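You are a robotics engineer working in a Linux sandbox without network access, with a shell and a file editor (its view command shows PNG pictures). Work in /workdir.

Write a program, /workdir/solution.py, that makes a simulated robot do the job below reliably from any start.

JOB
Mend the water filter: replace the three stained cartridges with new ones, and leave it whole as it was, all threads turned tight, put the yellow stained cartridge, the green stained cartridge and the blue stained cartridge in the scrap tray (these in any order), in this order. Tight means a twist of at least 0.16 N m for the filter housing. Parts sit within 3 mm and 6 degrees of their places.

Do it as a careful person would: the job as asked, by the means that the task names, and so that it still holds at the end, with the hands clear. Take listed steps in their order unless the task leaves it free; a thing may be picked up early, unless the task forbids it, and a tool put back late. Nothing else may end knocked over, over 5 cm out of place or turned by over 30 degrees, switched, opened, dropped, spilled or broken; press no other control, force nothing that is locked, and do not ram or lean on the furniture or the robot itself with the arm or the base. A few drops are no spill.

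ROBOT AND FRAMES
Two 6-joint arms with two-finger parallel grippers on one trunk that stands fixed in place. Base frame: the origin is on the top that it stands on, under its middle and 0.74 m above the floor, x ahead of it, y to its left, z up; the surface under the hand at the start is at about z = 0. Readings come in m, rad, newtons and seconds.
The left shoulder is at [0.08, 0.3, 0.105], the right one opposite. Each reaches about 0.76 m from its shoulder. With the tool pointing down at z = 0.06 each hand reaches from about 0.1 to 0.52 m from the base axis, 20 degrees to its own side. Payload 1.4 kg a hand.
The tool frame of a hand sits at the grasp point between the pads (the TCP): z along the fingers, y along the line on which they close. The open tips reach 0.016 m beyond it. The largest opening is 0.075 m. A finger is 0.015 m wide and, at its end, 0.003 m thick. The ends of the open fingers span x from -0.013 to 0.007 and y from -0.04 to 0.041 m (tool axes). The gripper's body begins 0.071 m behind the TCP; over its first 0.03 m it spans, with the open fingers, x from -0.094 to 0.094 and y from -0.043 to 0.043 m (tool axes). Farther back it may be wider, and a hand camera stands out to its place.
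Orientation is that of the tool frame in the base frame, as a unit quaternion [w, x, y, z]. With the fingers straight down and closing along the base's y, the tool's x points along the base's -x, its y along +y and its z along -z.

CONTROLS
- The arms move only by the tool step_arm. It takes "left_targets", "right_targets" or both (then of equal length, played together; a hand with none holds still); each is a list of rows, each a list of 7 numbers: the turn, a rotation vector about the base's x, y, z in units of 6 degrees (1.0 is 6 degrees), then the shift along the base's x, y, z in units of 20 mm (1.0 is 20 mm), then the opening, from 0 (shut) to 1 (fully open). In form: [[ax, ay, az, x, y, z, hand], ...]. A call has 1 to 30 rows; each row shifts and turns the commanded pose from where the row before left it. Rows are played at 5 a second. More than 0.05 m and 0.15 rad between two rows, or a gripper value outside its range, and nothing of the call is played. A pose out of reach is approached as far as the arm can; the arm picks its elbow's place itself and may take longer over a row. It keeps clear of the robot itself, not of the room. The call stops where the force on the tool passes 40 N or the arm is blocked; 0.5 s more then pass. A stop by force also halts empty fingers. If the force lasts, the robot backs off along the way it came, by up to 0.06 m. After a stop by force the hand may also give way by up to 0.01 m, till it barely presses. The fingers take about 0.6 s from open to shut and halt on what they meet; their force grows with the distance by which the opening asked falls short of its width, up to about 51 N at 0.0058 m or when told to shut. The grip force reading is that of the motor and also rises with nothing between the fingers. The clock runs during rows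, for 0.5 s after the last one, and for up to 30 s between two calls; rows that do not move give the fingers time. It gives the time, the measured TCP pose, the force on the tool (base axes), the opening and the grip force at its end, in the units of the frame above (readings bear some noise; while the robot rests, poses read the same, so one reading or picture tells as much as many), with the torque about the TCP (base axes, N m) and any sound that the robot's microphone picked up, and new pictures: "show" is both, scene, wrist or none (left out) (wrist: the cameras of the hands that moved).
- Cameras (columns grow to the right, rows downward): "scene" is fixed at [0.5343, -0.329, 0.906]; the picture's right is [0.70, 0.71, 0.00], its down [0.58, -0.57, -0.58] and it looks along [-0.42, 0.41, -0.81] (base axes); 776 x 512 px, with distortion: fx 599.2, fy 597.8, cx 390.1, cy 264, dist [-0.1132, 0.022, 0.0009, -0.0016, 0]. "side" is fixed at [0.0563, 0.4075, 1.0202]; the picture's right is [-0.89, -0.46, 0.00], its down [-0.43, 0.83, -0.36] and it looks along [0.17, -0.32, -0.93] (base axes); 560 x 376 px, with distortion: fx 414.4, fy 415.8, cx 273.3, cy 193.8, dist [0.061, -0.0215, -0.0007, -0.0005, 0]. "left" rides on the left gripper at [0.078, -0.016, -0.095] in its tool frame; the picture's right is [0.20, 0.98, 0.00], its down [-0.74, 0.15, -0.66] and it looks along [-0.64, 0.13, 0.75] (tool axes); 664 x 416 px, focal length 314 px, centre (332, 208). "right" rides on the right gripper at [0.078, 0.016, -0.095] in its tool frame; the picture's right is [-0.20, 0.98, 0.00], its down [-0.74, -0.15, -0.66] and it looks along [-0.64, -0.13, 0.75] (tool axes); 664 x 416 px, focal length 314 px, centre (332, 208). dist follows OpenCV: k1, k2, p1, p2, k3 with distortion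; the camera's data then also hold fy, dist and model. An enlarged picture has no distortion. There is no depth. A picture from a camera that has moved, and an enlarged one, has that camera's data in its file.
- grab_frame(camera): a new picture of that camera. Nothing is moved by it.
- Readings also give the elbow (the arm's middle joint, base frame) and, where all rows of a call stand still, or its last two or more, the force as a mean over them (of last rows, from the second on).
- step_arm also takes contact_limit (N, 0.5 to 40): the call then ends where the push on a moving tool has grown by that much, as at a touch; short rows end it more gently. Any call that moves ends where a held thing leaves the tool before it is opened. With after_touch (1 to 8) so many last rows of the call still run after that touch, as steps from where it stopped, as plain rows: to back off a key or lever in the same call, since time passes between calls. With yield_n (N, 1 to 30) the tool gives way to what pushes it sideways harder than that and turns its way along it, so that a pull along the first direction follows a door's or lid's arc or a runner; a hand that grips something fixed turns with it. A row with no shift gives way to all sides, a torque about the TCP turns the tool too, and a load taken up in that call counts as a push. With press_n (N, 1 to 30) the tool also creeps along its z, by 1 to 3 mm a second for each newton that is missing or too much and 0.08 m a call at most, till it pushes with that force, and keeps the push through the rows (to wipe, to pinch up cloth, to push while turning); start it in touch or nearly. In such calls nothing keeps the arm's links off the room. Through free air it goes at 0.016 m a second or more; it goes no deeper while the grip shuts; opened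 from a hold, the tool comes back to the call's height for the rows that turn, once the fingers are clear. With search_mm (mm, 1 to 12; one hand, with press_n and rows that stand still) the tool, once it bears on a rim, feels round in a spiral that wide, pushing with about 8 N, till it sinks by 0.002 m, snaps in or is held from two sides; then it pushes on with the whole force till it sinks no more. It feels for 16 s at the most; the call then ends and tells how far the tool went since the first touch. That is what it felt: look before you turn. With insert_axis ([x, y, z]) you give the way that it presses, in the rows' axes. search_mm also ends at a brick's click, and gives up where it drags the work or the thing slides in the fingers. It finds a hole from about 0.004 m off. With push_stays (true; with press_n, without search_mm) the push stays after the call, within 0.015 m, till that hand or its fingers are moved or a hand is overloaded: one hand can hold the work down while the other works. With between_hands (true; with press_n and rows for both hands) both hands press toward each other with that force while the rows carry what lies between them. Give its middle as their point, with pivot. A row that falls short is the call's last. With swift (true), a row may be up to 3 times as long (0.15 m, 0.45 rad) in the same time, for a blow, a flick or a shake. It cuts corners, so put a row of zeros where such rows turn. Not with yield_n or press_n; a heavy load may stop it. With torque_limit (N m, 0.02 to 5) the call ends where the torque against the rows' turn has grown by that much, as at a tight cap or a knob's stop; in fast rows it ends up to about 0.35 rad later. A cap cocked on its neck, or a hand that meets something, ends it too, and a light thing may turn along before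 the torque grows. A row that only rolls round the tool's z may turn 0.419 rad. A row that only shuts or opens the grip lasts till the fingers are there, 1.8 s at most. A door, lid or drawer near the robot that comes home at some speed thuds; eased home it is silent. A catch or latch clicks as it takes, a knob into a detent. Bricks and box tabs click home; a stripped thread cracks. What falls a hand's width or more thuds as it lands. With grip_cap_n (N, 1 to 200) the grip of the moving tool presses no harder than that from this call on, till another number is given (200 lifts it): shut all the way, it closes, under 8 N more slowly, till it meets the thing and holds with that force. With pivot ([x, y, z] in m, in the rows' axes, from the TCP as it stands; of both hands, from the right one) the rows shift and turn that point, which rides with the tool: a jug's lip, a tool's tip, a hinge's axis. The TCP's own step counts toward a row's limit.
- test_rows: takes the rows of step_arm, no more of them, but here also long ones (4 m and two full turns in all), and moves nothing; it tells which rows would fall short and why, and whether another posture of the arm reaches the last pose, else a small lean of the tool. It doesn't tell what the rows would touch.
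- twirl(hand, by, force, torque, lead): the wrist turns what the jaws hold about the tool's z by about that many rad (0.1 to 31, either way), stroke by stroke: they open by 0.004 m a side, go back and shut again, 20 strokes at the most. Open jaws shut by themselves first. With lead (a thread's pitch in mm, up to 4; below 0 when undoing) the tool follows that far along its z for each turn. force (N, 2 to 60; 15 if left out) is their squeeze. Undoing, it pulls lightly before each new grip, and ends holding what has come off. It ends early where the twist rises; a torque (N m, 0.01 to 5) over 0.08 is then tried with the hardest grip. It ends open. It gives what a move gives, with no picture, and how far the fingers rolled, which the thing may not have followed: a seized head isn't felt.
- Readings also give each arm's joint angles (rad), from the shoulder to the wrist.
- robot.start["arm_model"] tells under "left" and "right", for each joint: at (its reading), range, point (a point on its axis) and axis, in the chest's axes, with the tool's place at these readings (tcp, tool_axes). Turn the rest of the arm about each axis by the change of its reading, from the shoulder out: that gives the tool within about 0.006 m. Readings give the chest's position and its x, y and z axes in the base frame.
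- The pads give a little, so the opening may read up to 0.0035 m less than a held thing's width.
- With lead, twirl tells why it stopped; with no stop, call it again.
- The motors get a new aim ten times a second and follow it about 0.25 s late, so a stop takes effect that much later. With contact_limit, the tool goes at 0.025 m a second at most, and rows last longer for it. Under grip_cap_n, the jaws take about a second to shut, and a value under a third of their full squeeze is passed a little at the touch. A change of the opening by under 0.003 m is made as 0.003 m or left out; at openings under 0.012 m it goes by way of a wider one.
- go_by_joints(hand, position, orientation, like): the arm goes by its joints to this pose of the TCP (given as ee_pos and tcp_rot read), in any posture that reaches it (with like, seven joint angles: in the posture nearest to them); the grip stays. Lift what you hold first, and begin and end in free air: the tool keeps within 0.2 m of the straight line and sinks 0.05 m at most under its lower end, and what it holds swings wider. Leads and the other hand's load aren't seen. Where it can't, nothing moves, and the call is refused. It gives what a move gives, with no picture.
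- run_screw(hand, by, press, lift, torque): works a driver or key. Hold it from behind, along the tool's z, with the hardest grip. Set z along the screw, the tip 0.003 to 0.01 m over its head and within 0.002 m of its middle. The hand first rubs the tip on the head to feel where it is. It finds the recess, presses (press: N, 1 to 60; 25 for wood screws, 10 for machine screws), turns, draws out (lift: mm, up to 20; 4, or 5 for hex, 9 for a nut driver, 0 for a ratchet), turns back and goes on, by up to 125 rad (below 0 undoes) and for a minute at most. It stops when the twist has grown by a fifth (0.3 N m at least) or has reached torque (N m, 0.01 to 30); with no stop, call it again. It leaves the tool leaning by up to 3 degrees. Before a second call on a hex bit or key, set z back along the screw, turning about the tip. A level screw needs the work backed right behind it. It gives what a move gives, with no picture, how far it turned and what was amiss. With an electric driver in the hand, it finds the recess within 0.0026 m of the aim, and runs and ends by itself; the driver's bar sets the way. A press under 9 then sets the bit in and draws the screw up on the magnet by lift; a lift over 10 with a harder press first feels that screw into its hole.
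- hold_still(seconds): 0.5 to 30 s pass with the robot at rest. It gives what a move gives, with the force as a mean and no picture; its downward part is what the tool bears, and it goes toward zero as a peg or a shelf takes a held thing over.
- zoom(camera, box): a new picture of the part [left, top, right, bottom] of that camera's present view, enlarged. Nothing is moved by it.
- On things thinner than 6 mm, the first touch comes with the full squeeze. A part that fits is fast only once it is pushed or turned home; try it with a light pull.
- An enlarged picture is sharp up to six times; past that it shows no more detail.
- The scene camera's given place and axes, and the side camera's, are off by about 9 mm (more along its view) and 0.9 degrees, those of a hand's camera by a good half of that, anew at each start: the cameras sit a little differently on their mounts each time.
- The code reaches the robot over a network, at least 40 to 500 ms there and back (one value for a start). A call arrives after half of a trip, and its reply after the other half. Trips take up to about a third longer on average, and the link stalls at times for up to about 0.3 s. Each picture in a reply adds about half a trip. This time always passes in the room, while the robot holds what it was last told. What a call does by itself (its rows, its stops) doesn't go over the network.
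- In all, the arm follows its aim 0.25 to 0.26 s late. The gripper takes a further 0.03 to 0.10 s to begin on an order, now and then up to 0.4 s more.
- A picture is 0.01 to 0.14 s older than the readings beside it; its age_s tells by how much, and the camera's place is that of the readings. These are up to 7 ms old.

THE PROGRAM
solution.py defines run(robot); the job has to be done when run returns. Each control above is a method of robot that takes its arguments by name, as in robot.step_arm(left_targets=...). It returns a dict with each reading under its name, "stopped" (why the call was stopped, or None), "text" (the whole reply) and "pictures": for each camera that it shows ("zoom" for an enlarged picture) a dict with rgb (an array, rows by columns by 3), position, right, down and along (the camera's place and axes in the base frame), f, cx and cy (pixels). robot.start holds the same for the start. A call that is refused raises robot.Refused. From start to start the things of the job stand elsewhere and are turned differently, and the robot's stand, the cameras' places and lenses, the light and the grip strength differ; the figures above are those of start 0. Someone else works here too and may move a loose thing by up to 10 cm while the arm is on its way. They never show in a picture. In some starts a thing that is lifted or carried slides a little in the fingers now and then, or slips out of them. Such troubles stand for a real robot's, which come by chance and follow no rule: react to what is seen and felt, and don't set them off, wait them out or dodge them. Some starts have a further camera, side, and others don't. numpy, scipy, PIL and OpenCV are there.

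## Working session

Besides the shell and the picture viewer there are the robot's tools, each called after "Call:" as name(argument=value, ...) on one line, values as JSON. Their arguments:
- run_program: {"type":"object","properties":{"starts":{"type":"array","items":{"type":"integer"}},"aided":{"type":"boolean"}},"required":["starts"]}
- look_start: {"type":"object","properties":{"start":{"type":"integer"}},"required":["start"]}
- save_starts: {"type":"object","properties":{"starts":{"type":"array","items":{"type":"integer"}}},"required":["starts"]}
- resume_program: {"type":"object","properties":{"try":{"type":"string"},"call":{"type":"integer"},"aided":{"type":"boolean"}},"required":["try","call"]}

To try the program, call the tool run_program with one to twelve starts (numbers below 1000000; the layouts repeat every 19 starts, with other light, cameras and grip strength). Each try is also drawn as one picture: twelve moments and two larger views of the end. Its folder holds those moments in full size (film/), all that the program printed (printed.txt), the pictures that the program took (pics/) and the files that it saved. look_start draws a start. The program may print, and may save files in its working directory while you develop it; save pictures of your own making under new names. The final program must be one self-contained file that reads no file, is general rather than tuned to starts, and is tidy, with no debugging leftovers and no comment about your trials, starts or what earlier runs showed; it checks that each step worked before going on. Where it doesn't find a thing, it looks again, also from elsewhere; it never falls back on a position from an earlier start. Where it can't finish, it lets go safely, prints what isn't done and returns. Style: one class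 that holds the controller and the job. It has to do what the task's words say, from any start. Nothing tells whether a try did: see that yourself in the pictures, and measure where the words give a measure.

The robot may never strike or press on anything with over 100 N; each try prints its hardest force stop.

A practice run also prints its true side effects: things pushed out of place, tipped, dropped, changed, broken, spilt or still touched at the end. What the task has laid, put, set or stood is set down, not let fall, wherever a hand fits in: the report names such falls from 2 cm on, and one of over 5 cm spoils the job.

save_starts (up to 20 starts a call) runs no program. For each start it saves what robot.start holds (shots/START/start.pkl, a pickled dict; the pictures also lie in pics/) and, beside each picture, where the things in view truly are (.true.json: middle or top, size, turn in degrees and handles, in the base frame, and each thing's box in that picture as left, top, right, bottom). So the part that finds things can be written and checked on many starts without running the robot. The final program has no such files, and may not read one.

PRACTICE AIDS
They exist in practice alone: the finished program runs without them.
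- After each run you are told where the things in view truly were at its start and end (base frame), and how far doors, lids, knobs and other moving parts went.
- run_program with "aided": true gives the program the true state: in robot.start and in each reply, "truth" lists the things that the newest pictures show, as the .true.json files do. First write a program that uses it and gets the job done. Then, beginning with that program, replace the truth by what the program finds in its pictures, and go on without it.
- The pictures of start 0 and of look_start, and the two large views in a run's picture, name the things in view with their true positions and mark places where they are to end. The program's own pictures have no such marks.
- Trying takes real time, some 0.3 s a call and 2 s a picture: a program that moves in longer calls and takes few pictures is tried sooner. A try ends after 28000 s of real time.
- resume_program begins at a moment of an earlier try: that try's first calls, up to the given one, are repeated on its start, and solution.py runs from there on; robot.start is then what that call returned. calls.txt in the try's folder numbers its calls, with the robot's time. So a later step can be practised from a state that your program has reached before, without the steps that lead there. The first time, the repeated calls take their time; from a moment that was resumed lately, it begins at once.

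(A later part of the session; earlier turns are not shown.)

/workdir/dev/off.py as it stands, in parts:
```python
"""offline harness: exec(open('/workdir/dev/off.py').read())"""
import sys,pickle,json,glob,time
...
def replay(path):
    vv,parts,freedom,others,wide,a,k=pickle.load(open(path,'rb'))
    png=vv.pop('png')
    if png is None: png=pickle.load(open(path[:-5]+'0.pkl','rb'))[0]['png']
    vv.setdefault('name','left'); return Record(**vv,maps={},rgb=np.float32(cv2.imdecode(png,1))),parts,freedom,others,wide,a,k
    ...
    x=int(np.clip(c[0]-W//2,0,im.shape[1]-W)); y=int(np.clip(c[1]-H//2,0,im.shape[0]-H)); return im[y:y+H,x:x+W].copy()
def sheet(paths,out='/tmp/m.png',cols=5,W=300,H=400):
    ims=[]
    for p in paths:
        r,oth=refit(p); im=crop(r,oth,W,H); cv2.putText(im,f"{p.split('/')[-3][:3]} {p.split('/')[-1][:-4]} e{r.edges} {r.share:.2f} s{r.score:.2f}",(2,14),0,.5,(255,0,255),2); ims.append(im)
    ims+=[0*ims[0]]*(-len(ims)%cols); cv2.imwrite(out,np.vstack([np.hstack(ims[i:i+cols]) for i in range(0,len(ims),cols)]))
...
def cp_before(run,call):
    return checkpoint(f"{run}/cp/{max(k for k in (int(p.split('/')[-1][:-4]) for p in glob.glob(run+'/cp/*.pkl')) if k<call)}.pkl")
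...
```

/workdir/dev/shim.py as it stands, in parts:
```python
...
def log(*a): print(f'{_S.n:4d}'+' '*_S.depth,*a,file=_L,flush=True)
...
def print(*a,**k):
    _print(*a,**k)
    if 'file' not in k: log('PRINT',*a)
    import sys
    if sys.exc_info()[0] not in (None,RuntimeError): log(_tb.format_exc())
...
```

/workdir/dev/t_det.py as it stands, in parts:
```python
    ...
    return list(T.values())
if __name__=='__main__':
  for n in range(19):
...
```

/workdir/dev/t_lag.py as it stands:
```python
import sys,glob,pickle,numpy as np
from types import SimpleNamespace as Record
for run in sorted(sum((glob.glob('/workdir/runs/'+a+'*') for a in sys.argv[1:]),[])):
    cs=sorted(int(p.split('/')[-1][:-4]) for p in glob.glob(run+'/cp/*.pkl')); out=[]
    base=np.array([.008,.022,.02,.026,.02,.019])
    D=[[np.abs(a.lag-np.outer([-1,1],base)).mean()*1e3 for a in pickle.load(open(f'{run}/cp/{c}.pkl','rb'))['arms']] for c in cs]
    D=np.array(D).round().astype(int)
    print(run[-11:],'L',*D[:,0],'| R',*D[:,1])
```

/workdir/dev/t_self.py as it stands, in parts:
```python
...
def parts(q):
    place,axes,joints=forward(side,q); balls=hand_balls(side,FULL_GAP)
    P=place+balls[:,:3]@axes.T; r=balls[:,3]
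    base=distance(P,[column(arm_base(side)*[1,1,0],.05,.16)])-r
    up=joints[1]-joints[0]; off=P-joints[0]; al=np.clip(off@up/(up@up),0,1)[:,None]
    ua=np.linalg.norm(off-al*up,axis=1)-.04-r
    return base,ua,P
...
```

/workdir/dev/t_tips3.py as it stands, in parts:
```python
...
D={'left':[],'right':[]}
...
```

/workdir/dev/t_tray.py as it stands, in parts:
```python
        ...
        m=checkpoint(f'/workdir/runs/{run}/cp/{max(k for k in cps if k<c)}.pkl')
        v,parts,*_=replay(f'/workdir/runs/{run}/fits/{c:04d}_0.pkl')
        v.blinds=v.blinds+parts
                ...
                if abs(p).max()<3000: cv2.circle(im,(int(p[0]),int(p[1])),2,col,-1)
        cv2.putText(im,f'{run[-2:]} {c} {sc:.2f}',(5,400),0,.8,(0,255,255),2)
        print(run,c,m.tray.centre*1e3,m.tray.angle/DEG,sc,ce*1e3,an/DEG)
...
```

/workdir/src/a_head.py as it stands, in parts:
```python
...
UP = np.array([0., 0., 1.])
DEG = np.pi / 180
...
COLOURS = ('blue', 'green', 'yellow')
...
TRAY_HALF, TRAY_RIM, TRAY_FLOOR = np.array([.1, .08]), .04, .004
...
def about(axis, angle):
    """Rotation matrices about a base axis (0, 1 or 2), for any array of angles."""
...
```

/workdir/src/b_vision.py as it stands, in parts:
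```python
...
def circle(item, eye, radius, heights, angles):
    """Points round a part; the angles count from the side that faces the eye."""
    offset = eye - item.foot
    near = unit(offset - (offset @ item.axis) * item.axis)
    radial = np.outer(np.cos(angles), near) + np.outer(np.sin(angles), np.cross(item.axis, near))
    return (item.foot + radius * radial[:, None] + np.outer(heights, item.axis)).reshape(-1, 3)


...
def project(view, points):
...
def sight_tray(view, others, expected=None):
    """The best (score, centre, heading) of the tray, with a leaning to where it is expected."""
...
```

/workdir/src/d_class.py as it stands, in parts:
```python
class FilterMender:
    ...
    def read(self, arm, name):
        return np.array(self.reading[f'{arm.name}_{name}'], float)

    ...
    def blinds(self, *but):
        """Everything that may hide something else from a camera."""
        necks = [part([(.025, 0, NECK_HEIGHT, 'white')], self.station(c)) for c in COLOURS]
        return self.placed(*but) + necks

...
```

Call:
run_program(starts=[52,54,59,62,64,65,66,67,68,72,74,75], aided=true)

```text
start 52: the program ran to its end; ended at 1517 s after 713 calls; force stops 0; side effects: none; picture: runs/038_start52/film.png
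truly, at the start (base frame, m): filter cartridge middle [0.006, -0.116, 0.048], turned 17.0 degrees; filter cartridge middle [0.109, 0.07, 0.048], turned 139.0 degrees; filter cartridge middle [0.208, 0.075, 0.048], turned -64.0 degrees; filter housing middle [0.341, 0.065, 0.093], turned -135.0 degrees; filter housing middle [0.274, -0.002, 0.093], turned -135.0 degrees; filter housing middle [0.206, -0.069, 0.093], turned -135.0 degrees; stained cartridge middle [0.341, 0.065, 0.082], turned -135.0 degrees; stained cartridge middle [0.274, -0.002, 0.082], turned -135.0 degrees; stained cartridge middle [0.206, -0.069, 0.082], turned -135.0 degrees; filter scrap top [0.431, 0.226, 0.004], turned -135.0 degrees; scrap tray middle [0.431, 0.226, 0.02], turned -135.0 degrees; filter base middle [0.255, -0.021, 0.085], turned -135.0 degrees; leaflet middle [0.583, -0.024, 0.133], turned -135.0 degrees
truly, at the end (base frame, m): filter cartridge middle [0.341, 0.065, 0.082], turned -39.0 degrees; filter cartridge middle [0.274, -0.003, 0.082], turned 43.0 degrees; filter cartridge middle [0.207, -0.07, 0.082], turned -108.0 degrees; filter housing middle [0.341, 0.064, 0.093], turned 95.0 degrees; filter housing middle [0.274, -0.003, 0.093], turned 115.0 degrees; filter housing middle [0.207, -0.07, 0.093], turned 68.0 degrees; stained cartridge middle [0.358, 0.236, 0.052], turned -58.0 degrees; stained cartridge middle [0.476, 0.227, 0.052], turned -134.0 degrees; stained cartridge middle [0.419, 0.288, 0.052], turned -6.0 degrees; filter scrap top [0.432, 0.226, 0.004], turned -135.0 degrees; swivel spout middle [-0.19, -0.465, 0.052], turned -45.0 degrees; spout rest middle [-0.189, -0.465, 0.023], turned -45.0 degrees
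truly, parts that move: third window handle turns from 0 (shut) to 90 (open) degrees: 0 at the start, 0 to 0 on the way, 0 at the end
The job is done.

start 54: the program ran to its end; ended at 1643 s after 755 calls; force stops 0; side effects: none; picture: runs/038_start54/film.png
truly, at the start (base frame, m): filter cartridge middle [0.442, -0.309, 0.048], turned 11.0 degrees; filter cartridge middle [0.279, -0.364, 0.048], turned 22.0 degrees; filter cartridge middle [0.239, -0.214, 0.048], turned 28.0 degrees; filter housing middle [0.345, 0.037, 0.093], turned -90.0 degrees; filter housing middle [0.345, -0.058, 0.093], turned -90.0 degrees; filter housing middle [0.345, -0.153, 0.093], turned -90.0 degrees; stained cartridge middle [0.345, 0.037, 0.082], turned -90.0 degrees; stained cartridge middle [0.345, -0.058, 0.082], turned -90.0 degrees; stained cartridge middle [0.345, -0.153, 0.082], turned -90.0 degrees; filter scrap top [0.295, 0.215, 0.004], turned -90.0 degrees; leaflet middle [0.557, 0.245, 0.133], turned -84.0 degrees; scrap tray middle [0.295, 0.215, 0.02], turned -90.0 degrees; filter base middle [0.345, -0.085, 0.085], turned -90.0 degrees; limiter ring middle [0.205, -0.635, 0.005], turned -90.0 degrees; swivel spout middle [0.345, -0.713, 0.052], turned 0.0 degrees; spout rest middle [0.345, -0.713, 0.023], turned 0.0 degrees
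truly, at the end (base frame, m): filter cartridge middle [0.344, 0.038, 0.082], turned 69.0 degrees; filter cartridge middle [0.344, -0.058, 0.082], turned 96.0 degrees; filter cartridge middle [0.345, -0.152, 0.082], turned -16.0 degrees; filter housing middle [0.344, 0.037, 0.093], turned 119.0 degrees; filter housing middle [0.345, -0.058, 0.093], turned 114.0 degrees; filter housing middle [0.345, -0.153, 0.093], turned 71.0 degrees; stained cartridge middle [0.273, 0.179, 0.052], turned -109.0 degrees; stained cartridge middle [0.332, 0.249, 0.052], turned 42.0 degrees; stained cartridge middle [0.242, 0.254, 0.052], turned 24.0 degrees; filter scrap top [0.295, 0.215, 0.004], turned -90.0 degrees; limiter ring middle [0.205, -0.635, 0.005], turned -90.0 degrees; glide ring middle [0.205, -0.725, 0.004], turned -90.0 degrees; swivel spout middle [0.345, -0.713, 0.052], turned 0.0 degrees; spout rest middle [0.345, -0.713, 0.023], turned 0.0 degrees; scrap tray middle [0.295, 0.215, 0.02], turned -90.0 degrees; foot ring middle [0.205, -0.825, 0.006], turned -90.0 degrees
Setback: the housing of the blue station is still on its thread.
The job is done.

start 59: the program ran to its end; ended at 1479 s after 669 calls; force stops 0; side effects: none; picture: runs/038_start59/film.png
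truly, at the start (base frame, m): filter cartridge middle [0.367, -0.162, 0.048], turned -99.0 degrees; filter cartridge middle [0.18, 0.095, 0.048], turned 138.0 degrees; filter cartridge middle [0.252, -0.311, 0.048], turned 164.0 degrees; filter housing middle [0.395, 0.187, 0.093], turned -90.0 degrees; filter housing middle [0.395, 0.092, 0.093], turned -90.0 degrees; filter housing middle [0.395, -0.003, 0.093], turned -90.0 degrees; stained cartridge middle [0.395, 0.187, 0.082], turned -90.0 degrees; stained cartridge middle [0.395, 0.092, 0.082], turned -90.0 degrees; stained cartridge middle [0.395, -0.003, 0.082], turned -90.0 degrees; filter scrap top [0.345, 0.365, 0.004], turned -90.0 degrees; scrap tray middle [0.345, 0.365, 0.02], turned -90.0 degrees; leaflet middle [0.616, 0.325, 0.133], turned -90.0 degrees; filter base middle [0.395, 0.065, 0.085], turned -90.0 degrees; limiter ring middle [0.255, -0.485, 0.005], turned -90.0 degrees; swivel spout middle [0.395, -0.563, 0.052], turned 0.0 degrees; spout rest middle [0.395, -0.563, 0.023], turned 0.0 degrees
truly, at the end (base frame, m): filter cartridge middle [0.395, 0.188, 0.082], turned -88.0 degrees; filter cartridge middle [0.394, 0.093, 0.082], turned 135.0 degrees; filter cartridge middle [0.395, -0.003, 0.082], turned -165.0 degrees; filter housing middle [0.395, 0.187, 0.093], turned 116.0 degrees; filter housing middle [0.395, 0.092, 0.093], turned 145.0 degrees; filter housing middle [0.395, -0.003, 0.093], turned 107.0 degrees; stained cartridge middle [0.143, 0.102, 0.048], turned -83.0 degrees; stained cartridge middle [0.243, 0.053, 0.048], turned -112.0 degrees; stained cartridge middle [0.299, 0.398, 0.052], turned -13.0 degrees; filter scrap top [0.345, 0.365, 0.004], turned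 -90.0 degrees; limiter ring middle [0.255, -0.485, 0.005], turned -90.0 degrees; glide ring middle [0.255, -0.575, 0.004], turned -90.0 degrees; foot ring middle [0.255, -0.675, 0.006], turned -90.0 degrees; swivel spout middle [0.395, -0.563, 0.052], turned 0.0 degrees; scrap tray middle [0.345, 0.365, 0.02], turned -90.0 degrees; spout rest middle [0.395, -0.563, 0.023], turned 0.0 degrees
Setback: the place in the scrap tray is not where it was.
Setback: the right hand finds no place to look from.
Setback: the scrap tray is not where it was.
Setback: the right hand finds no place to look from.
Setback: the scrap tray is not where it was.
Setback: the right hand finds no place to look from.
Not done: the green stained cartridge is not in the scrap tray; the yellow stained cartridge is not in the scrap tray.

start 62: the program ran to its end; ended at 1500 s after 686 calls; force stops 0; side effects: none; picture: runs/038_start62/film.png
truly, at the start (base frame, m): filter cartridge middle [0.301, -0.309, 0.048], turned 45.0 degrees; filter cartridge middle [0.19, -0.178, 0.048], turned -60.0 degrees; filter cartridge middle [0.165, 0.015, 0.048], turned 107.0 degrees; filter housing middle [0.395, 0.187, 0.093], turned -90.0 degrees; filter housing middle [0.395, 0.092, 0.093], turned -90.0 degrees; filter housing middle [0.395, -0.003, 0.093], turned -90.0 degrees; stained cartridge middle [0.395, 0.187, 0.082], turned -90.0 degrees; stained cartridge middle [0.395, 0.092, 0.082], turned -90.0 degrees; stained cartridge middle [0.395, -0.003, 0.082], turned -90.0 degrees; filter scrap top [0.345, 0.365, 0.004], turned -90.0 degrees; scrap tray middle [0.345, 0.365, 0.02], turned -90.0 degrees; leaflet middle [0.593, 0.321, 0.133], turned -86.0 degrees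; filter base middle [0.395, 0.065, 0.085], turned -90.0 degrees; swivel spout middle [0.395, -0.563, 0.052], turned 0.0 degrees; spout rest middle [0.395, -0.563, 0.023], turned 0.0 degrees; glide ring middle [0.255, -0.575, 0.004], turned -90.0 degrees
truly, at the end (base frame, m): filter cartridge middle [0.395, 0.187, 0.082], turned 137.0 degrees; filter cartridge middle [0.395, 0.092, 0.082], turned -51.0 degrees; filter cartridge middle [0.394, -0.003, 0.082], turned 124.0 degrees; filter housing middle [0.395, 0.187, 0.093], turned 132.0 degrees; filter housing middle [0.394, 0.092, 0.093], turned 137.0 degrees; filter housing middle [0.394, -0.003, 0.093], turned 70.0 degrees; stained cartridge middle [0.326, 0.332, 0.052], turned 28.0 degrees; stained cartridge middle [0.376, 0.397, 0.052], turned -17.0 degrees; stained cartridge middle [0.294, 0.4, 0.052], turned 12.0 degrees; filter scrap top [0.345, 0.365, 0.004], turned -90.0 degrees; limiter ring middle [0.255, -0.485, 0.005], turned -90.0 degrees; glide ring middle [0.255, -0.575, 0.004], turned -90.0 degrees; foot ring middle [0.255, -0.675, 0.006], turned -90.0 degrees; swivel spout middle [0.395, -0.563, 0.052], turned 0.0 degrees; scrap tray middle [0.345, 0.365, 0.02], turned -90.0 degrees; spout rest middle [0.395, -0.563, 0.023], turned 0.0 degrees
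The job is done.

start 64: the program ran to its end; ended at 1488 s after 657 calls; force stops 0; side effects: none; picture: runs/038_start64/film.png
truly, at the start (base frame, m): filter cartridge middle [0.286, 0.055, 0.048], turned 136.0 degrees; filter cartridge middle [0.351, -0.257, 0.048], turned -168.0 degrees; filter cartridge middle [0.109, -0.155, 0.048], turned -135.0 degrees; filter housing middle [0.395, 0.287, 0.093], turned -90.0 degrees; filter housing middle [0.395, 0.192, 0.093], turned -90.0 degrees; filter housing middle [0.395, 0.097, 0.093], turned -90.0 degrees; stained cartridge middle [0.395, 0.287, 0.082], turned -90.0 degrees; stained cartridge middle [0.395, 0.192, 0.082], turned -90.0 degrees; stained cartridge middle [0.395, 0.097, 0.082], turned -90.0 degrees; filter scrap top [0.345, 0.465, 0.004], turned -90.0 degrees; filter base middle [0.395, 0.165, 0.085], turned -90.0 degrees; swivel spout middle [0.395, -0.463, 0.052], turned 0.0 degrees; scrap tray middle [0.345, 0.465, 0.02], turned -90.0 degrees; limiter ring middle [0.255, -0.385, 0.005], turned -90.0 degrees; spout rest middle [0.395, -0.463, 0.023], turned 0.0 degrees; foot ring middle [0.255, -0.575, 0.006], turned -90.0 degrees
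truly, at the end (base frame, m): filter cartridge middle [0.394, 0.287, 0.082], turned 135.0 degrees; filter cartridge middle [0.396, 0.192, 0.082], turned -96.0 degrees; filter cartridge middle [0.396, 0.097, 0.082], turned -33.0 degrees; filter housing middle [0.395, 0.287, 0.093], turned 149.0 degrees; filter housing middle [0.395, 0.192, 0.093], turned 135.0 degrees; filter housing middle [0.395, 0.097, 0.093], turned 102.0 degrees; stained cartridge middle [0.293, 0.438, 0.052], turned -116.0 degrees; stained cartridge middle [0.385, 0.502, 0.052], turned 8.0 degrees; stained cartridge middle [0.299, 0.511, 0.052], turned 3.0 degrees; filter scrap top [0.345, 0.465, 0.004], turned -90.0 degrees; glide ring middle [0.255, -0.475, 0.004], turned -90.0 degrees; foot ring middle [0.255, -0.575, 0.006], turned -90.0 degrees; limiter ring middle [0.255, -0.385, 0.005], turned -90.0 degrees; scrap tray middle [0.345, 0.465, 0.02], turned -90.0 degrees; swivel spout middle [0.395, -0.463, 0.052], turned 0.0 degrees; spout rest middle [0.395, -0.463, 0.023], turned 0.0 degrees
The job is done.

start 65: the program ran to its end; ended at 1645 s after 733 calls; force stops 0; side effects: none; picture: runs/038_start65/film.png
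truly, at the start (base frame, m): filter cartridge middle [0.224, -0.22, 0.048], turned -95.0 degrees; filter cartridge middle [0.191, -0.374, 0.048], turned 135.0 degrees; filter cartridge middle [0.164, -0.136, 0.048], turned 55.0 degrees; filter housing middle [0.345, 0.087, 0.093], turned -90.0 degrees; filter housing middle [0.345, -0.008, 0.093], turned -90.0 degrees; filter housing middle [0.345, -0.103, 0.093], turned -90.0 degrees; stained cartridge middle [0.345, 0.087, 0.082], turned -90.0 degrees; stained cartridge middle [0.345, -0.008, 0.082], turned -90.0 degrees; stained cartridge middle [0.345, -0.103, 0.082], turned -90.0 degrees; filter scrap top [0.295, 0.265, 0.004], turned -90.0 degrees; scrap tray middle [0.295, 0.265, 0.02], turned -90.0 degrees; leaflet middle [0.541, 0.184, 0.133], turned -96.0 degrees; filter base middle [0.345, -0.035, 0.085], turned -90.0 degrees; limiter ring middle [0.205, -0.585, 0.005], turned -90.0 degrees; swivel spout middle [0.345, -0.663, 0.052], turned 0.0 degrees; spout rest middle [0.345, -0.663, 0.023], turned 0.0 degrees
truly, at the end (base frame, m): filter cartridge middle [0.345, 0.087, 0.082], turned 5.0 degrees; filter cartridge middle [0.345, -0.008, 0.082], turned -90.0 degrees; filter cartridge middle [0.345, -0.103, 0.082], turned 59.0 degrees; filter housing middle [0.345, 0.087, 0.093], turned 133.0 degrees; filter housing middle [0.345, -0.008, 0.093], turned -167.0 degrees; filter housing middle [0.345, -0.103, 0.093], turned 64.0 degrees; stained cartridge middle [0.271, 0.227, 0.052], turned -87.0 degrees; stained cartridge middle [0.331, 0.301, 0.052], turned -51.0 degrees; stained cartridge middle [0.241, 0.298, 0.052], turned 1.0 degrees; filter scrap top [0.295, 0.265, 0.004], turned -90.0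 degrees; limiter ring middle [0.205, -0.585, 0.005], turned -90.0 degrees; glide ring middle [0.205, -0.675, 0.004], turned -90.0 degrees; swivel spout middle [0.345, -0.663, 0.052], turned 0.0 degrees; spout rest middle [0.345, -0.663, 0.023], turned 0.0 degrees; foot ring middle [0.205, -0.775, 0.006], turned -90.0 degrees; scrap tray middle [0.295, 0.265, 0.02], turned -90.0 degrees
The job is done.

start 66: the program ran to its end; ended at 1576 s after 676 calls; force stops 0; side effects: none; picture: runs/038_start66/film.png
truly, at the start (base frame, m): filter cartridge middle [0.347, -0.213, 0.048], turned -71.0 degrees; filter cartridge middle [0.202, -0.018, 0.048], turned 49.0 degrees; filter cartridge middle [0.224, -0.187, 0.048], turned -90.0 degrees; filter housing middle [0.395, 0.187, 0.093], turned -90.0 degrees; filter housing middle [0.395, 0.092, 0.093], turned -90.0 degrees; filter housing middle [0.395, -0.003, 0.093], turned -90.0 degrees; stained cartridge middle [0.395, 0.187, 0.082], turned -90.0 degrees; stained cartridge middle [0.395, 0.092, 0.082], turned -90.0 degrees; stained cartridge middle [0.395, -0.003, 0.082], turned -90.0 degrees; filter scrap top [0.345, 0.365, 0.004], turned -90.0 degrees; scrap tray middle [0.345, 0.365, 0.02], turned -90.0 degrees; leaflet middle [0.577, 0.256, 0.133], turned -92.0 degrees; filter base middle [0.395, 0.065, 0.085], turned -90.0 degrees; limiter ring middle [0.255, -0.485, 0.005], turned -90.0 degrees; swivel spout middle [0.395, -0.563, 0.052], turned 0.0 degrees; spout rest middle [0.395, -0.563, 0.023], turned 0.0 degrees
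truly, at the end (base frame, m): filter cartridge middle [0.394, 0.188, 0.082], turned -75.0 degrees; filter cartridge middle [0.394, 0.093, 0.082], turned 50.0 degrees; filter cartridge middle [0.394, -0.002, 0.082], turned -29.0 degrees; filter housing middle [0.394, 0.188, 0.093], turned 129.0 degrees; filter housing middle [0.394, 0.093, 0.093], turned 157.0 degrees; filter housing middle [0.395, -0.002, 0.093], turned 92.0 degrees; stained cartridge middle [0.323, 0.335, 0.052], turned -55.0 degrees; stained cartridge middle [0.375, 0.405, 0.052], turned -25.0 degrees; stained cartridge middle [0.286, 0.407, 0.052], turned 6.0 degrees; filter scrap top [0.345, 0.365, 0.004], turned -90.0 degrees; limiter ring middle [0.255, -0.485, 0.005], turned -90.0 degrees; glide ring middle [0.255, -0.575, 0.004], turned -90.0 degrees; foot ring middle [0.255, -0.675, 0.006], turned -90.0 degrees; swivel spout middle [0.395, -0.563, 0.052], turned 0.0 degrees; scrap tray middle [0.345, 0.365, 0.02], turned -90.0 degrees; spout rest middle [0.395, -0.563, 0.023], turned 0.0 degrees
The job is done.

start 67: the program ran to its end; ended at 1601 s after 781 calls; force stops 0; side effects: none; picture: runs/038_start67/film.png
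truly, at the start (base frame, m): filter cartridge middle [0.21, -0.417, 0.048], turned 87.0 degrees; filter cartridge middle [0.192, -0.266, 0.048], turned 19.0 degrees; filter cartridge middle [0.214, -0.118, 0.048], turned 94.0 degrees; filter housing middle [0.345, 0.037, 0.093], turned -90.0 degrees; filter housing middle [0.345, -0.058, 0.093], turned -90.0 degrees; filter housing middle [0.346, -0.153, 0.093], turned -90.0 degrees; stained cartridge middle [0.345, 0.037, 0.082], turned -90.0 degrees; stained cartridge middle [0.345, -0.058, 0.082], turned -90.0 degrees; stained cartridge middle [0.346, -0.153, 0.082], turned -90.0 degrees; filter scrap top [0.295, 0.215, 0.004], turned -90.0 degrees; scrap tray middle [0.295, 0.215, 0.02], turned -90.0 degrees; leaflet middle [0.526, 0.168, 0.133], turned -91.0 degrees; filter base middle [0.345, -0.085, 0.085], turned -90.0 degrees; limiter ring middle [0.205, -0.635, 0.005], turned -90.0 degrees; swivel spout middle [0.345, -0.713, 0.052], turned 0.0 degrees; spout rest middle [0.345, -0.713, 0.023], turned 0.0 degrees
truly, at the end (base frame, m): filter cartridge middle [0.345, 0.037, 0.082], turned -145.0 degrees; filter cartridge middle [0.345, -0.058, 0.082], turned 104.0 degrees; filter cartridge middle [0.345, -0.153, 0.082], turned 1.0 degrees; filter housing middle [0.345, 0.037, 0.093], turned 67.0 degrees; filter housing middle [0.345, -0.058, 0.093], turned 122.0 degrees; filter housing middle [0.346, -0.153, 0.093], turned 87.0 degrees; stained cartridge middle [0.284, 0.193, 0.052], turned -66.0 degrees; stained cartridge middle [0.316, 0.252, 0.052], turned -25.0 degrees; stained cartridge middle [0.24, 0.254, 0.052], turned 108.0 degrees; filter scrap top [0.295, 0.215, 0.004], turned -90.0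 degrees; limiter ring middle [0.205, -0.635, 0.005], turned -90.0 degrees; glide ring middle [0.205, -0.725, 0.004], turned -90.0 degrees; swivel spout middle [0.345, -0.713, 0.052], turned 0.0 degrees; spout rest middle [0.345, -0.713, 0.023], turned 0.0 degrees; scrap tray middle [0.295, 0.215, 0.02], turned -90.0 degrees; foot ring middle [0.205, -0.825, 0.006], turned -90.0 degrees
The job is done.

start 68: the program ran to its end; ended at 1936 s after 895 calls; force stops 0; side effects: none; picture: runs/038_start68/film.png
truly, at the start (base frame, m): filter cartridge middle [0.283, -0.064, 0.048], turned -170.0 degrees; filter cartridge middle [0.236, 0.07, 0.048], turned 144.0 degrees; filter cartridge middle [0.217, -0.226, 0.048], turned 37.0 degrees; filter housing middle [0.395, 0.187, 0.093], turned -90.0 degrees; filter housing middle [0.395, 0.092, 0.093], turned -90.0 degrees; filter housing middle [0.395, -0.003, 0.093], turned -90.0 degrees; stained cartridge middle [0.395, 0.187, 0.082], turned -90.0 degrees; stained cartridge middle [0.395, 0.092, 0.082], turned -90.0 degrees; stained cartridge middle [0.395, -0.003, 0.082], turned -90.0 degrees; filter scrap top [0.345, 0.365, 0.004], turned -90.0 degrees; scrap tray middle [0.345, 0.365, 0.02], turned -90.0 degrees; leaflet middle [0.606, 0.371, 0.133], turned -86.0 degrees; filter base middle [0.395, 0.065, 0.085], turned -90.0 degrees; limiter ring middle [0.255, -0.485, 0.005], turned -90.0 degrees; swivel spout middle [0.395, -0.563, 0.052], turned 0.0 degrees; spout rest middle [0.395, -0.563, 0.023], turned 0.0 degrees
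truly, at the end (base frame, m): filter cartridge middle [0.394, 0.188, 0.082], turned 164.0 degrees; filter cartridge middle [0.392, 0.093, 0.082], turned 125.0 degrees; filter cartridge middle [0.39, -0.002, 0.082], turned 151.0 degrees; filter housing middle [0.394, 0.188, 0.093], turned 137.0 degrees; filter housing middle [0.392, 0.093, 0.093], turned 155.0 degrees; filter housing middle [0.389, -0.002, 0.093], turned -31.0 degrees; stained cartridge middle [0.328, 0.336, 0.052], turned 27.0 degrees; stained cartridge middle [0.378, 0.398, 0.052], turned 16.0 degrees; stained cartridge middle [0.29, 0.402, 0.052], turned 5.0 degrees; filter scrap top [0.345, 0.365, 0.004], turned -90.0 degrees; limiter ring middle [0.255, -0.485, 0.005], turned -90.0 degrees; glide ring middle [0.255, -0.575, 0.004], turned -90.0 degrees; foot ring middle [0.255, -0.675, 0.006], turned -90.0 degrees; swivel spout middle [0.395, -0.563, 0.052], turned 0.0 degrees; spout rest middle [0.395, -0.563, 0.023], turned 0.0 degrees; scrap tray middle [0.345, 0.365, 0.02], turned -90.0 degrees
Setback: the place in the scrap tray is not where it was.
Setback: the scrap tray is not where it was.
Setback: the right hand finds no place to look from.
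Setback: the place in the scrap tray is not where it was.
Setback: the place in the scrap tray is not where it was.
Setback: the place in the scrap tray is not where it was.
Setback: the place in the scrap tray is not where it was.
Setback: the place in the scrap tray is not where it was.
The job is done.

start 72: the program ran to its end; ended at 1793 s after 745 calls; force stops 0; side effects: none; picture: runs/038_start72/film.png
truly, at the start (base frame, m): filter cartridge middle [0.357, -0.311, 0.048], turned 134.0 degrees; filter cartridge middle [0.281, -0.319, 0.048], turned 117.0 degrees; filter cartridge middle [0.182, -0.075, 0.048], turned -156.0 degrees; filter housing middle [0.395, 0.187, 0.093], turned -90.0 degrees; filter housing middle [0.395, 0.092, 0.093], turned -90.0 degrees; filter housing middle [0.395, -0.003, 0.093], turned -90.0 degrees; stained cartridge middle [0.395, 0.187, 0.082], turned -90.0 degrees; stained cartridge middle [0.395, 0.092, 0.082], turned -90.0 degrees; stained cartridge middle [0.395, -0.003, 0.082], turned -90.0 degrees; filter scrap top [0.345, 0.365, 0.004], turned -90.0 degrees; scrap tray middle [0.345, 0.365, 0.02], turned -90.0 degrees; leaflet middle [0.596, 0.269, 0.133], turned -98.0 degrees; filter base middle [0.395, 0.065, 0.085], turned -90.0 degrees; limiter ring middle [0.255, -0.485, 0.005], turned -90.0 degrees; swivel spout middle [0.395, -0.563, 0.052], turned 0.0 degrees; spout rest middle [0.395, -0.563, 0.023], turned 0.0 degrees
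truly, at the end (base frame, m): filter cartridge middle [0.394, 0.187, 0.082], turned -83.0 degrees; filter cartridge middle [0.394, 0.092, 0.082], turned -157.0 degrees; filter cartridge middle [0.394, -0.003, 0.082], turned -84.0 degrees; filter housing middle [0.395, 0.187, 0.093], turned 116.0 degrees; filter housing middle [0.395, 0.092, 0.093], turned 167.0 degrees; filter housing middle [0.395, -0.003, 0.093], turned 72.0 degrees; stained cartridge middle [0.322, 0.349, 0.052], turned -60.0 degrees; stained cartridge middle [0.392, 0.406, 0.052], turned 23.0 degrees; stained cartridge middle [0.269, 0.399, 0.052], turned -30.0 degrees; filter scrap top [0.344, 0.365, 0.004], turned -90.0 degrees; limiter ring middle [0.255, -0.485, 0.005], turned -90.0 degrees; glide ring middle [0.255, -0.575, 0.004], turned -90.0 degrees; foot ring middle [0.255, -0.675, 0.006], turned -90.0 degrees; swivel spout middle [0.395, -0.563, 0.052], turned 0.0 degrees; scrap tray middle [0.344, 0.365, 0.02], turned -90.0 degrees; spout rest middle [0.395, -0.563, 0.023], turned 0.0 degrees
Setback: the place in the scrap tray is not where it was.
Setback: the right hand finds no place to look from.
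Setback: the scrap tray is not where it was.
Setback: the right hand finds no place to look from.
The job is done.

start 74: the program ran to its end; ended at 1379 s after 638 calls; force stops 0; side effects: none; picture: runs/038_start74/film.png
truly, at the start (base frame, m): filter cartridge middle [0.239, 0.11, 0.048], turned 77.0 degrees; filter cartridge middle [0.39, -0.245, 0.048], turned -142.0 degrees; filter cartridge middle [0.231, -0.206, 0.048], turned 94.0 degrees; filter housing middle [0.395, 0.187, 0.093], turned -90.0 degrees; filter housing middle [0.395, 0.092, 0.093], turned -90.0 degrees; filter housing middle [0.395, -0.003, 0.093], turned -90.0 degrees; stained cartridge middle [0.395, 0.187, 0.082], turned -90.0 degrees; stained cartridge middle [0.395, 0.092, 0.082], turned -90.0 degrees; stained cartridge middle [0.395, -0.003, 0.082], turned -90.0 degrees; filter scrap top [0.345, 0.365, 0.004], turned -90.0 degrees; scrap tray middle [0.345, 0.365, 0.02], turned -90.0 degrees; leaflet middle [0.588, 0.286, 0.133], turned -89.0 degrees; filter base middle [0.395, 0.065, 0.085], turned -90.0 degrees; limiter ring middle [0.255, -0.485, 0.005], turned -90.0 degrees; swivel spout middle [0.395, -0.563, 0.052], turned 0.0 degrees; spout rest middle [0.395, -0.563, 0.023], turned 0.0 degrees
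truly, at the end (base frame, m): filter cartridge middle [0.394, 0.187, 0.082], turned 76.0 degrees; filter cartridge middle [0.393, 0.093, 0.082], turned -158.0 degrees; filter cartridge middle [0.393, -0.003, 0.082], turned 109.0 degrees; filter housing middle [0.395, 0.187, 0.093], turned 134.0 degrees; filter housing middle [0.394, 0.092, 0.093], turned 152.0 degrees; filter housing middle [0.393, -0.003, 0.093], turned -9.0 degrees; stained cartridge middle [0.317, 0.332, 0.052], turned 21.0 degrees; stained cartridge middle [0.385, 0.405, 0.052], turned -9.0 degrees; stained cartridge middle [0.294, 0.404, 0.052], turned -7.0 degrees; filter scrap top [0.345, 0.365, 0.004], turned -90.0 degrees; limiter ring middle [0.255, -0.485, 0.005], turned -90.0 degrees; glide ring middle [0.255, -0.575, 0.004], turned -90.0 degrees; swivel spout middle [0.395, -0.563, 0.052], turned 0.0 degrees; foot ring middle [0.255, -0.675, 0.006], turned -90.0 degrees; spout rest middle [0.395, -0.563, 0.023], turned 0.0 degrees; scrap tray middle [0.345, 0.365, 0.02], turned -90.0 degrees
The job is done.

start 75: the program ran to its end; ended at 1676 s after 752 calls; force stops 0; side effects: none; picture: runs/038_start75/film.png
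truly, at the start (base frame, m): filter cartridge middle [0.062, -0.134, 0.048], turned 23.0 degrees; filter cartridge middle [0.207, -0.192, 0.048], turned 156.0 degrees; filter cartridge middle [0.272, -0.337, 0.048], turned 136.0 degrees; filter housing middle [0.295, 0.137, 0.093], turned -90.0 degrees; filter housing middle [0.295, 0.042, 0.093], turned -90.0 degrees; filter housing middle [0.295, -0.053, 0.093], turned -90.0 degrees; stained cartridge middle [0.295, 0.137, 0.082], turned -90.0 degrees; stained cartridge middle [0.295, 0.042, 0.082], turned -90.0 degrees; stained cartridge middle [0.295, -0.053, 0.082], turned -90.0 degrees; filter scrap top [0.245, 0.315, 0.004], turned -90.0 degrees; leaflet middle [0.508, 0.291, 0.133], turned -91.0 degrees; scrap tray middle [0.245, 0.315, 0.02], turned -90.0 degrees; filter base middle [0.295, 0.015, 0.085], turned -90.0 degrees; swivel spout middle [0.295, -0.613, 0.052], turned 0.0 degrees; spout rest middle [0.295, -0.613, 0.023], turned 0.0 degrees; limiter ring middle [0.155, -0.535, 0.005], turned -90.0 degrees
truly, at the end (base frame, m): filter cartridge middle [0.295, 0.138, 0.082], turned 91.0 degrees; filter cartridge middle [0.295, 0.042, 0.082], turned -121.0 degrees; filter cartridge middle [0.295, -0.053, 0.082], turned -159.0 degrees; filter housing middle [0.294, 0.138, 0.093], turned 177.0 degrees; filter housing middle [0.295, 0.043, 0.093], turned 176.0 degrees; filter housing middle [0.295, -0.052, 0.093], turned 93.0 degrees; stained cartridge middle [0.226, 0.277, 0.052], turned -98.0 degrees; stained cartridge middle [0.278, 0.347, 0.052], turned -15.0 degrees; stained cartridge middle [0.193, 0.351, 0.052], turned 34.0 degrees; filter scrap top [0.245, 0.315, 0.004], turned -90.0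 degrees; limiter ring middle [0.155, -0.535, 0.005], turned -90.0 degrees; glide ring middle [0.155, -0.625, 0.004], turned -90.0 degrees; swivel spout middle [0.295, -0.613, 0.052], turned 0.0 degrees; spout rest middle [0.295, -0.613, 0.023], turned 0.0 degrees; foot ring middle [0.155, -0.725, 0.006], turned -90.0 degrees; scrap tray middle [0.245, 0.315, 0.02], turned -90.0 degrees
Setback: the left arm was stopped in row 7 (left hand): the held thing left the tool; the commanded pose is now the measured one.
Setback: the right hand has no room for the housing of the yellow station.
The job is done.
```

```bash
cd /workdir; python dev/t_lag.py 038; for s in 59 68 72; do echo == $s; grep "= tray\|PRINT\|> find_t" runs/038_start$s/log.txt | cut -c1-120 | head -40; done
```

```text
038_start52 L 2 2 4 4 4 4 5 5 3 4 3 3 3 3 3 3 3 3 2 4 5 5 5 3 4 4 3 | R 2 3 3 3 5 3 3 5 5 5 5 4 4 5 5 4 4 4 4 4 4 8 7 7 7 7 7
038_start54 L 1 2 3 3 4 5 5 3 3 4 4 4 5 4 4 5 4 4 4 4 3 3 3 3 4 4 4 3 3 | R 2 2 2 2 3 3 3 3 4 4 3 4 3 3 2 2 3 6 5 4 3 3 3 4 4 4 4 4 4
038_start59 L 2 2 3 3 3 3 4 3 7 6 6 4 4 4 3 3 6 4 3 4 6 5 5 3 4 4 4 5 5 4 4 | R 2 2 2 5 6 5 6 6 6 4 3 3 3 3 3 3 3 3 3 3 3 3 3 3 3 3 3 3 3 3 3
038_start62 L 2 2 3 3 4 3 3 4 2 4 5 4 4 5 4 4 4 5 3 3 3 3 3 3 4 4 4 4 | R 2 2 2 4 4 3 3 3 3 3 3 3 3 3 3 5 4 4 4 4 4 4 4 4 4 4 4 4
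038_start64 L 3 3 4 4 3 3 4 3 3 3 3 4 4 5 7 7 4 3 3 4 5 6 6 6 4 4 4 4 | R 3 4 4 4 6 5 5 5 5 5 5 5 5 5 5 3 4 4 4 4 4 4 4 4 4 4 4 4
038_start65 L 2 2 2 3 5 6 6 4 3 5 6 4 4 4 4 3 5 4 3 5 4 4 4 4 4 3 3 | R 2 2 2 3 6 6 3 3 3 3 3 3 4 4 5 6 5 5 5 5 5 6 5 5 5 5 5
038_start66 L 2 3 4 3 4 4 4 2 3 4 5 5 5 3 3 4 5 4 2 2 3 5 4 2 3 3 4 | R 2 2 2 3 3 4 4 4 4 4 4 4 4 4 4 4 4 4 4 4 4 4 4 4 4 4 4
038_start67 L 2 2 5 4 5 4 4 5 4 4 6 4 4 4 5 5 5 5 4 3 4 4 4 3 3 3 3 | R 2 2 2 3 4 5 3 2 3 4 4 3 4 4 4 4 4 3 2 2 4 6 6 6 6 6 5
038_start68 L 2 5 4 4 3 2 3 3 3 3 5 6 4 4 5 4 4 3 4 6 7 6 9 3 3 3 6 5 9 7 7 6 6 6 5 3 3 4 | R 2 6 8 3 3 5 4 4 4 4 4 4 4 4 4 4 4 4 4 4 4 4 4 4 4 4 4 5 5 5 8 8 8 8 8 8 8 8
038_start72 L 1 1 2 1 2 4 3 5 7 5 6 3 3 2 4 3 4 3 2 4 4 6 3 5 3 4 3 3 3 2 3 4 5 | R 2 2 2 2 3 3 3 3 3 3 3 3 3 5 4 6 5 5 5 5 5 3 3 3 3 3 3 3 3 3 3 3 3
038_start74 L 2 3 4 3 4 3 3 4 4 6 5 7 9 6 7 6 4 6 5 6 5 5 6 5 7 7 6 | R 1 2 2 4 3 2 4 3 3 3 3 3 3 3 3 9 7 7 7 7 7 7 7 7 7 7 7
038_start75 L 2 2 6 5 4 4 2 3 3 4 3 3 4 4 2 4 4 3 4 4 3 4 4 4 4 4 5 3 3 4 4 | R 2 2 2 3 4 4 3 3 3 3 3 3 3 3 4 5 4 4 4 5 4 4 4 4 3 8 6 6 6 6 6
== 59
  40 > find_tray
  45  = tray True [355. 363.   0.] -3 [[0.345, 0.365, 0.02]]
  45 > find_things
 622  = tray True [363. 357.   0.] 0 [[0.345, 0.365, 0.02]]
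 624   = tray True [349. 357.   0.] 0 [[0.345, 0.365, 0.02]]
 640  = tray True [353. 365.   0.] 0 [[0.345, 0.365, 0.02]]
 642   = tray True [353. 327.   0.] 0 [[0.345, 0.365, 0.02]]
 642 PRINT Setback: the place in the scrap tray is not where it was.
 643 > find_things
 646 PRINT Setback: the right hand finds no place to look from.
 648  = tray True [364. 352.   0.] -3 [[0.345, 0.365, 0.02]]
 648 PRINT Setback: the scrap tray is not where it was.
 649 > find_things
 652 PRINT Setback: the right hand finds no place to look from.
 654  = tray True [232. 381.   0.] 165 [[0.345, 0.365, 0.02]]
 654 PRINT Setback: the scrap tray is not where it was.
 655 > find_things
 658 PRINT Setback: the right hand finds no place to look from.
 669 PRINT Not done: the green stained cartridge is not in the scrap tray; the yellow stained cartridge is not in the sc
== 68
  58 > find_tray
  64  = tray True [337. 375.   0.] 0 [[0.345, 0.365, 0.02]]
  64 > find_things
 692  = tray True [337. 380.   0.] 0 [[0.345, 0.365, 0.02]]
 694   = tray True [337. 378.   0.] 0 [[0.345, 0.365, 0.02]]
 710  = tray True [334. 375.   0.] 0 [[0.345, 0.365, 0.02]]
 712   = tray True [334. 338.   0.] -6 [[0.345, 0.365, 0.02]]
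 712 PRINT Setback: the place in the scrap tray is not where it was.
 713 > find_things
 752  = tray True [328. 372.   0.] -3 [[0.345, 0.365, 0.02]]
 752 PRINT Setback: the scrap tray is not where it was.
 753 > find_things
 783 PRINT Setback: the right hand finds no place to look from.
 785  = tray True [332. 377.   0.] -3 [[0.345, 0.365, 0.02]]
 787   = tray True [334. 326.   0.] -3 [[0.345, 0.365, 0.02]]
 787 PRINT Setback: the place in the scrap tray is not where it was.
 788 > find_things
 827  = tray True [330. 374.   0.] -3 [[0.345, 0.365, 0.02]]
 829   = tray True [333. 324.   0.] -6 [[0.345, 0.365, 0.02]]
 829 PRINT Setback: the place in the scrap tray is not where it was.
 832  = tray True [346. 372.   0.] -6 [[0.345, 0.365, 0.02]]
 834   = tray True [336. 327.   0.] -3 [[0.345, 0.365, 0.02]]
 834 PRINT Setback: the place in the scrap tray is not where it was.
 837  = tray True [338. 375.   0.] -3 [[0.345, 0.365, 0.02]]
 839   = tray True [336. 338.   0.] -6 [[0.345, 0.365, 0.02]]
 839 PRINT Setback: the place in the scrap tray is not where it was.
 842  = tray True [333. 375.   0.] -3 [[0.345, 0.365, 0.02]]
 844   = tray True [333. 338.   0.] -6 [[0.345, 0.365, 0.02]]
 844 PRINT Setback: the place in the scrap tray is not where it was.
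 847  = tray True [330. 372.   0.] -3 [[0.345, 0.365, 0.02]]
 849   = tray True [340. 381.   0.] 174 [[0.345, 0.365, 0.02]]
 866  = tray True [332. 373.   0.] 177 [[0.345, 0.365, 0.02]]
 868   = tray True [337. 378.   0.] -3 [[0.345, 0.365, 0.02]]
 885  = tray True [340. 381.   0.] 0 [[0.345, 0.365, 0.02]]
 887   = tray True [335. 378.   0.] -3 [[0.345, 0.365, 0.02]]
 895 PRINT The job is done.
== 72
  40 > find_tray
  45  = tray True [334. 369.   0.] 0 [[0.345, 0.365, 0.02]]
  45 > find_things
 661  = tray True [329. 377.   0.] 0 [[0.345, 0.365, 0.02]]
 663   = tray True [329. 377.   0.] 0 [[0.345, 0.365, 0.02]]
 680  = tray True [329. 374.   0.] 0 [[0.345, 0.365, 0.02]]
 682   = tray True [335. 323.   0.] 3 [[0.345, 0.365, 0.02]]
 682 PRINT Setback: the place in the scrap tray is not where it was.
 683 > find_things
 687 PRINT Setback: the right hand finds no place to look from.
 689  = tray True [331. 372.   0.] 3 [[0.345, 0.365, 0.02]]
 691   = tray True [331. 372.   0.] 3 [[0.345, 0.365, 0.02]]
 707  = tray True [298. 369.   0.] 3 [[0.345, 0.365, 0.02]]
 707 PRINT Setback: the scrap tray is not where it was.
 708 > find_things
 712 PRINT Setback: the right hand finds no place to look from.
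 714  = tray True [314. 374.   0.] 3 [[0.345, 0.365, 0.02]]
 716   = tray True [322. 372.   0.] 3 [[0.345, 0.365, 0.02]]
 733  = tray False [322. 372.   0.] 3 [[0.344, 0.365, 0.02]]
 735  = tray True [330. 372.   0.] 3 [[0.344, 0.365, 0.02]]
 737   = tray True [313. 375.   0.] 0 [[0.344, 0.365, 0.02]]
 745 PRINT The job is done.
```

```bash
cd /workdir; cat > dev/t_tray3.py <<'E'
exec(open('/workdir/dev/off.py').read())
import re
def traycases(runs):
    for run in runs:
        prev=None
        for l in open(run+'/log.txt'):
            if '= tray' in l:
                c=int(l.split()[0]); ce=np.array([float(x) for x in re.findall(r"[-\d.]+",l.split("[")[1].split("]")[0])])/1e3; an=float(l.split("]")[1].split()[0])*DEG
                if prev is None: prev=Record(centre=ce,angle=an); continue
                m=cp_before(run,c)
                v,parts,*_=replay(f'{run}/fits/{c:04d}_0.pkl'); v.blinds=v.blinds+parts
                for t in m.things:
                    if t.site in('table','hand') and t.colour==[k for k in COLOURS if parts[0].bands[0][3]==k][0]: t.site='hand'
                m.tray=prev
                yield run,c,m,v
def draw(v,trays,txt):
    im=cv2.cvtColor(np.uint8(v.rgb),cv2.COLOR_RGB2BGR)
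    for (cc,aa),col in zip(trays,((255,255,0),(255,0,255))):
        pts=cc+np.array([[1,1],[1,-1],[-1,-1],[-1,1],[1,1]])*TRAY_HALF@about(2,aa)[:,:2].T+TRAY_RIM*UP
        P=np.vstack([np.linspace(a,b,30) for a,b in zip(pts,pts[1:])])
        for p in project(v,P):
            if abs(p).max()<3000: cv2.circle(im,(int(p[0]),int(p[1])),2,col,-1)
    cv2.putText(im,txt,(5,400),0,.8,(0,255,255),2); return cv2.resize(im,None,fx=.75,fy=.75,interpolation=cv2.INTER_AREA)
if __name__=='__main__':
  ims=[]; D=[]
  for run,c,m,v in traycases(sorted(sum((glob.glob('runs/'+a+'*') for a in sys.argv[1:]),[]))):
    sc,ce,an=sight_tray(v,m.blinds(),m.tray); d=np.linalg.norm(ce-m.tray.centre); D.append(d)
    if d>.018 or sc<.8:
        print(run,c,round(sc,2),(ce-m.tray.centre)*1e3,round(an/DEG)); ims.append(draw(v,[(m.tray.centre,m.tray.angle),(ce,an)],f'{run[-2:]} {c} {sc:.2f}'))
  print(len(D),np.percentile(D,[50,75,90])*1e3)
  ims=ims[:12]; ims+=[0*ims[0]]*(-len(ims)%3); cv2.imwrite('/tmp/m.png',np.vstack([np.hstack(ims[i:i+3]) for i in range(0,len(ims),3)]))
E
python dev/t_tray3.py 038
```

```text
runs/038_start59 642 0.87 [ -5. -34.   0.] -3
runs/038_start66 647 0.8 [-63.  -4.   0.] 12
runs/038_start66 649 0.86 [ -8. -45.   0.] -3
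runs/038_start66 666 0.84 [-64.   8.   0.] 0
runs/038_start68 710 0.76 [-3. 12.  0.] 174
runs/038_start68 712 0.93 [ -3. -37.   0.] -6
runs/038_start68 787 0.92 [ -3. -40.   0.] -6
runs/038_start68 829 0.86 [ -2. -50.   0.] -6
runs/038_start68 834 0.86 [ -5. -47.   0.] -9
runs/038_start68 839 0.92 [ -6. -37.   0.] -9
runs/038_start68 842 0.7 [-9.  9.  0.] 9
runs/038_start68 844 0.93 [ -3. -37.   0.] -6
runs/038_start68 849 0.85 [ -2. -53.   0.] -6
runs/038_start68 887 0.94 [  0. -34.   0.] 3
runs/038_start72 707 0.9 [-54.   5.   0.] 0
runs/038_start72 714 0.9 [-19.   5.   0.] 0
runs/038_start72 733 0.69 [-6.  4.  0.] 3
runs/038_start74 612 0.68 [-59.  -2.   0.] 3
93 [ 5.1   9.43 37.41]
```

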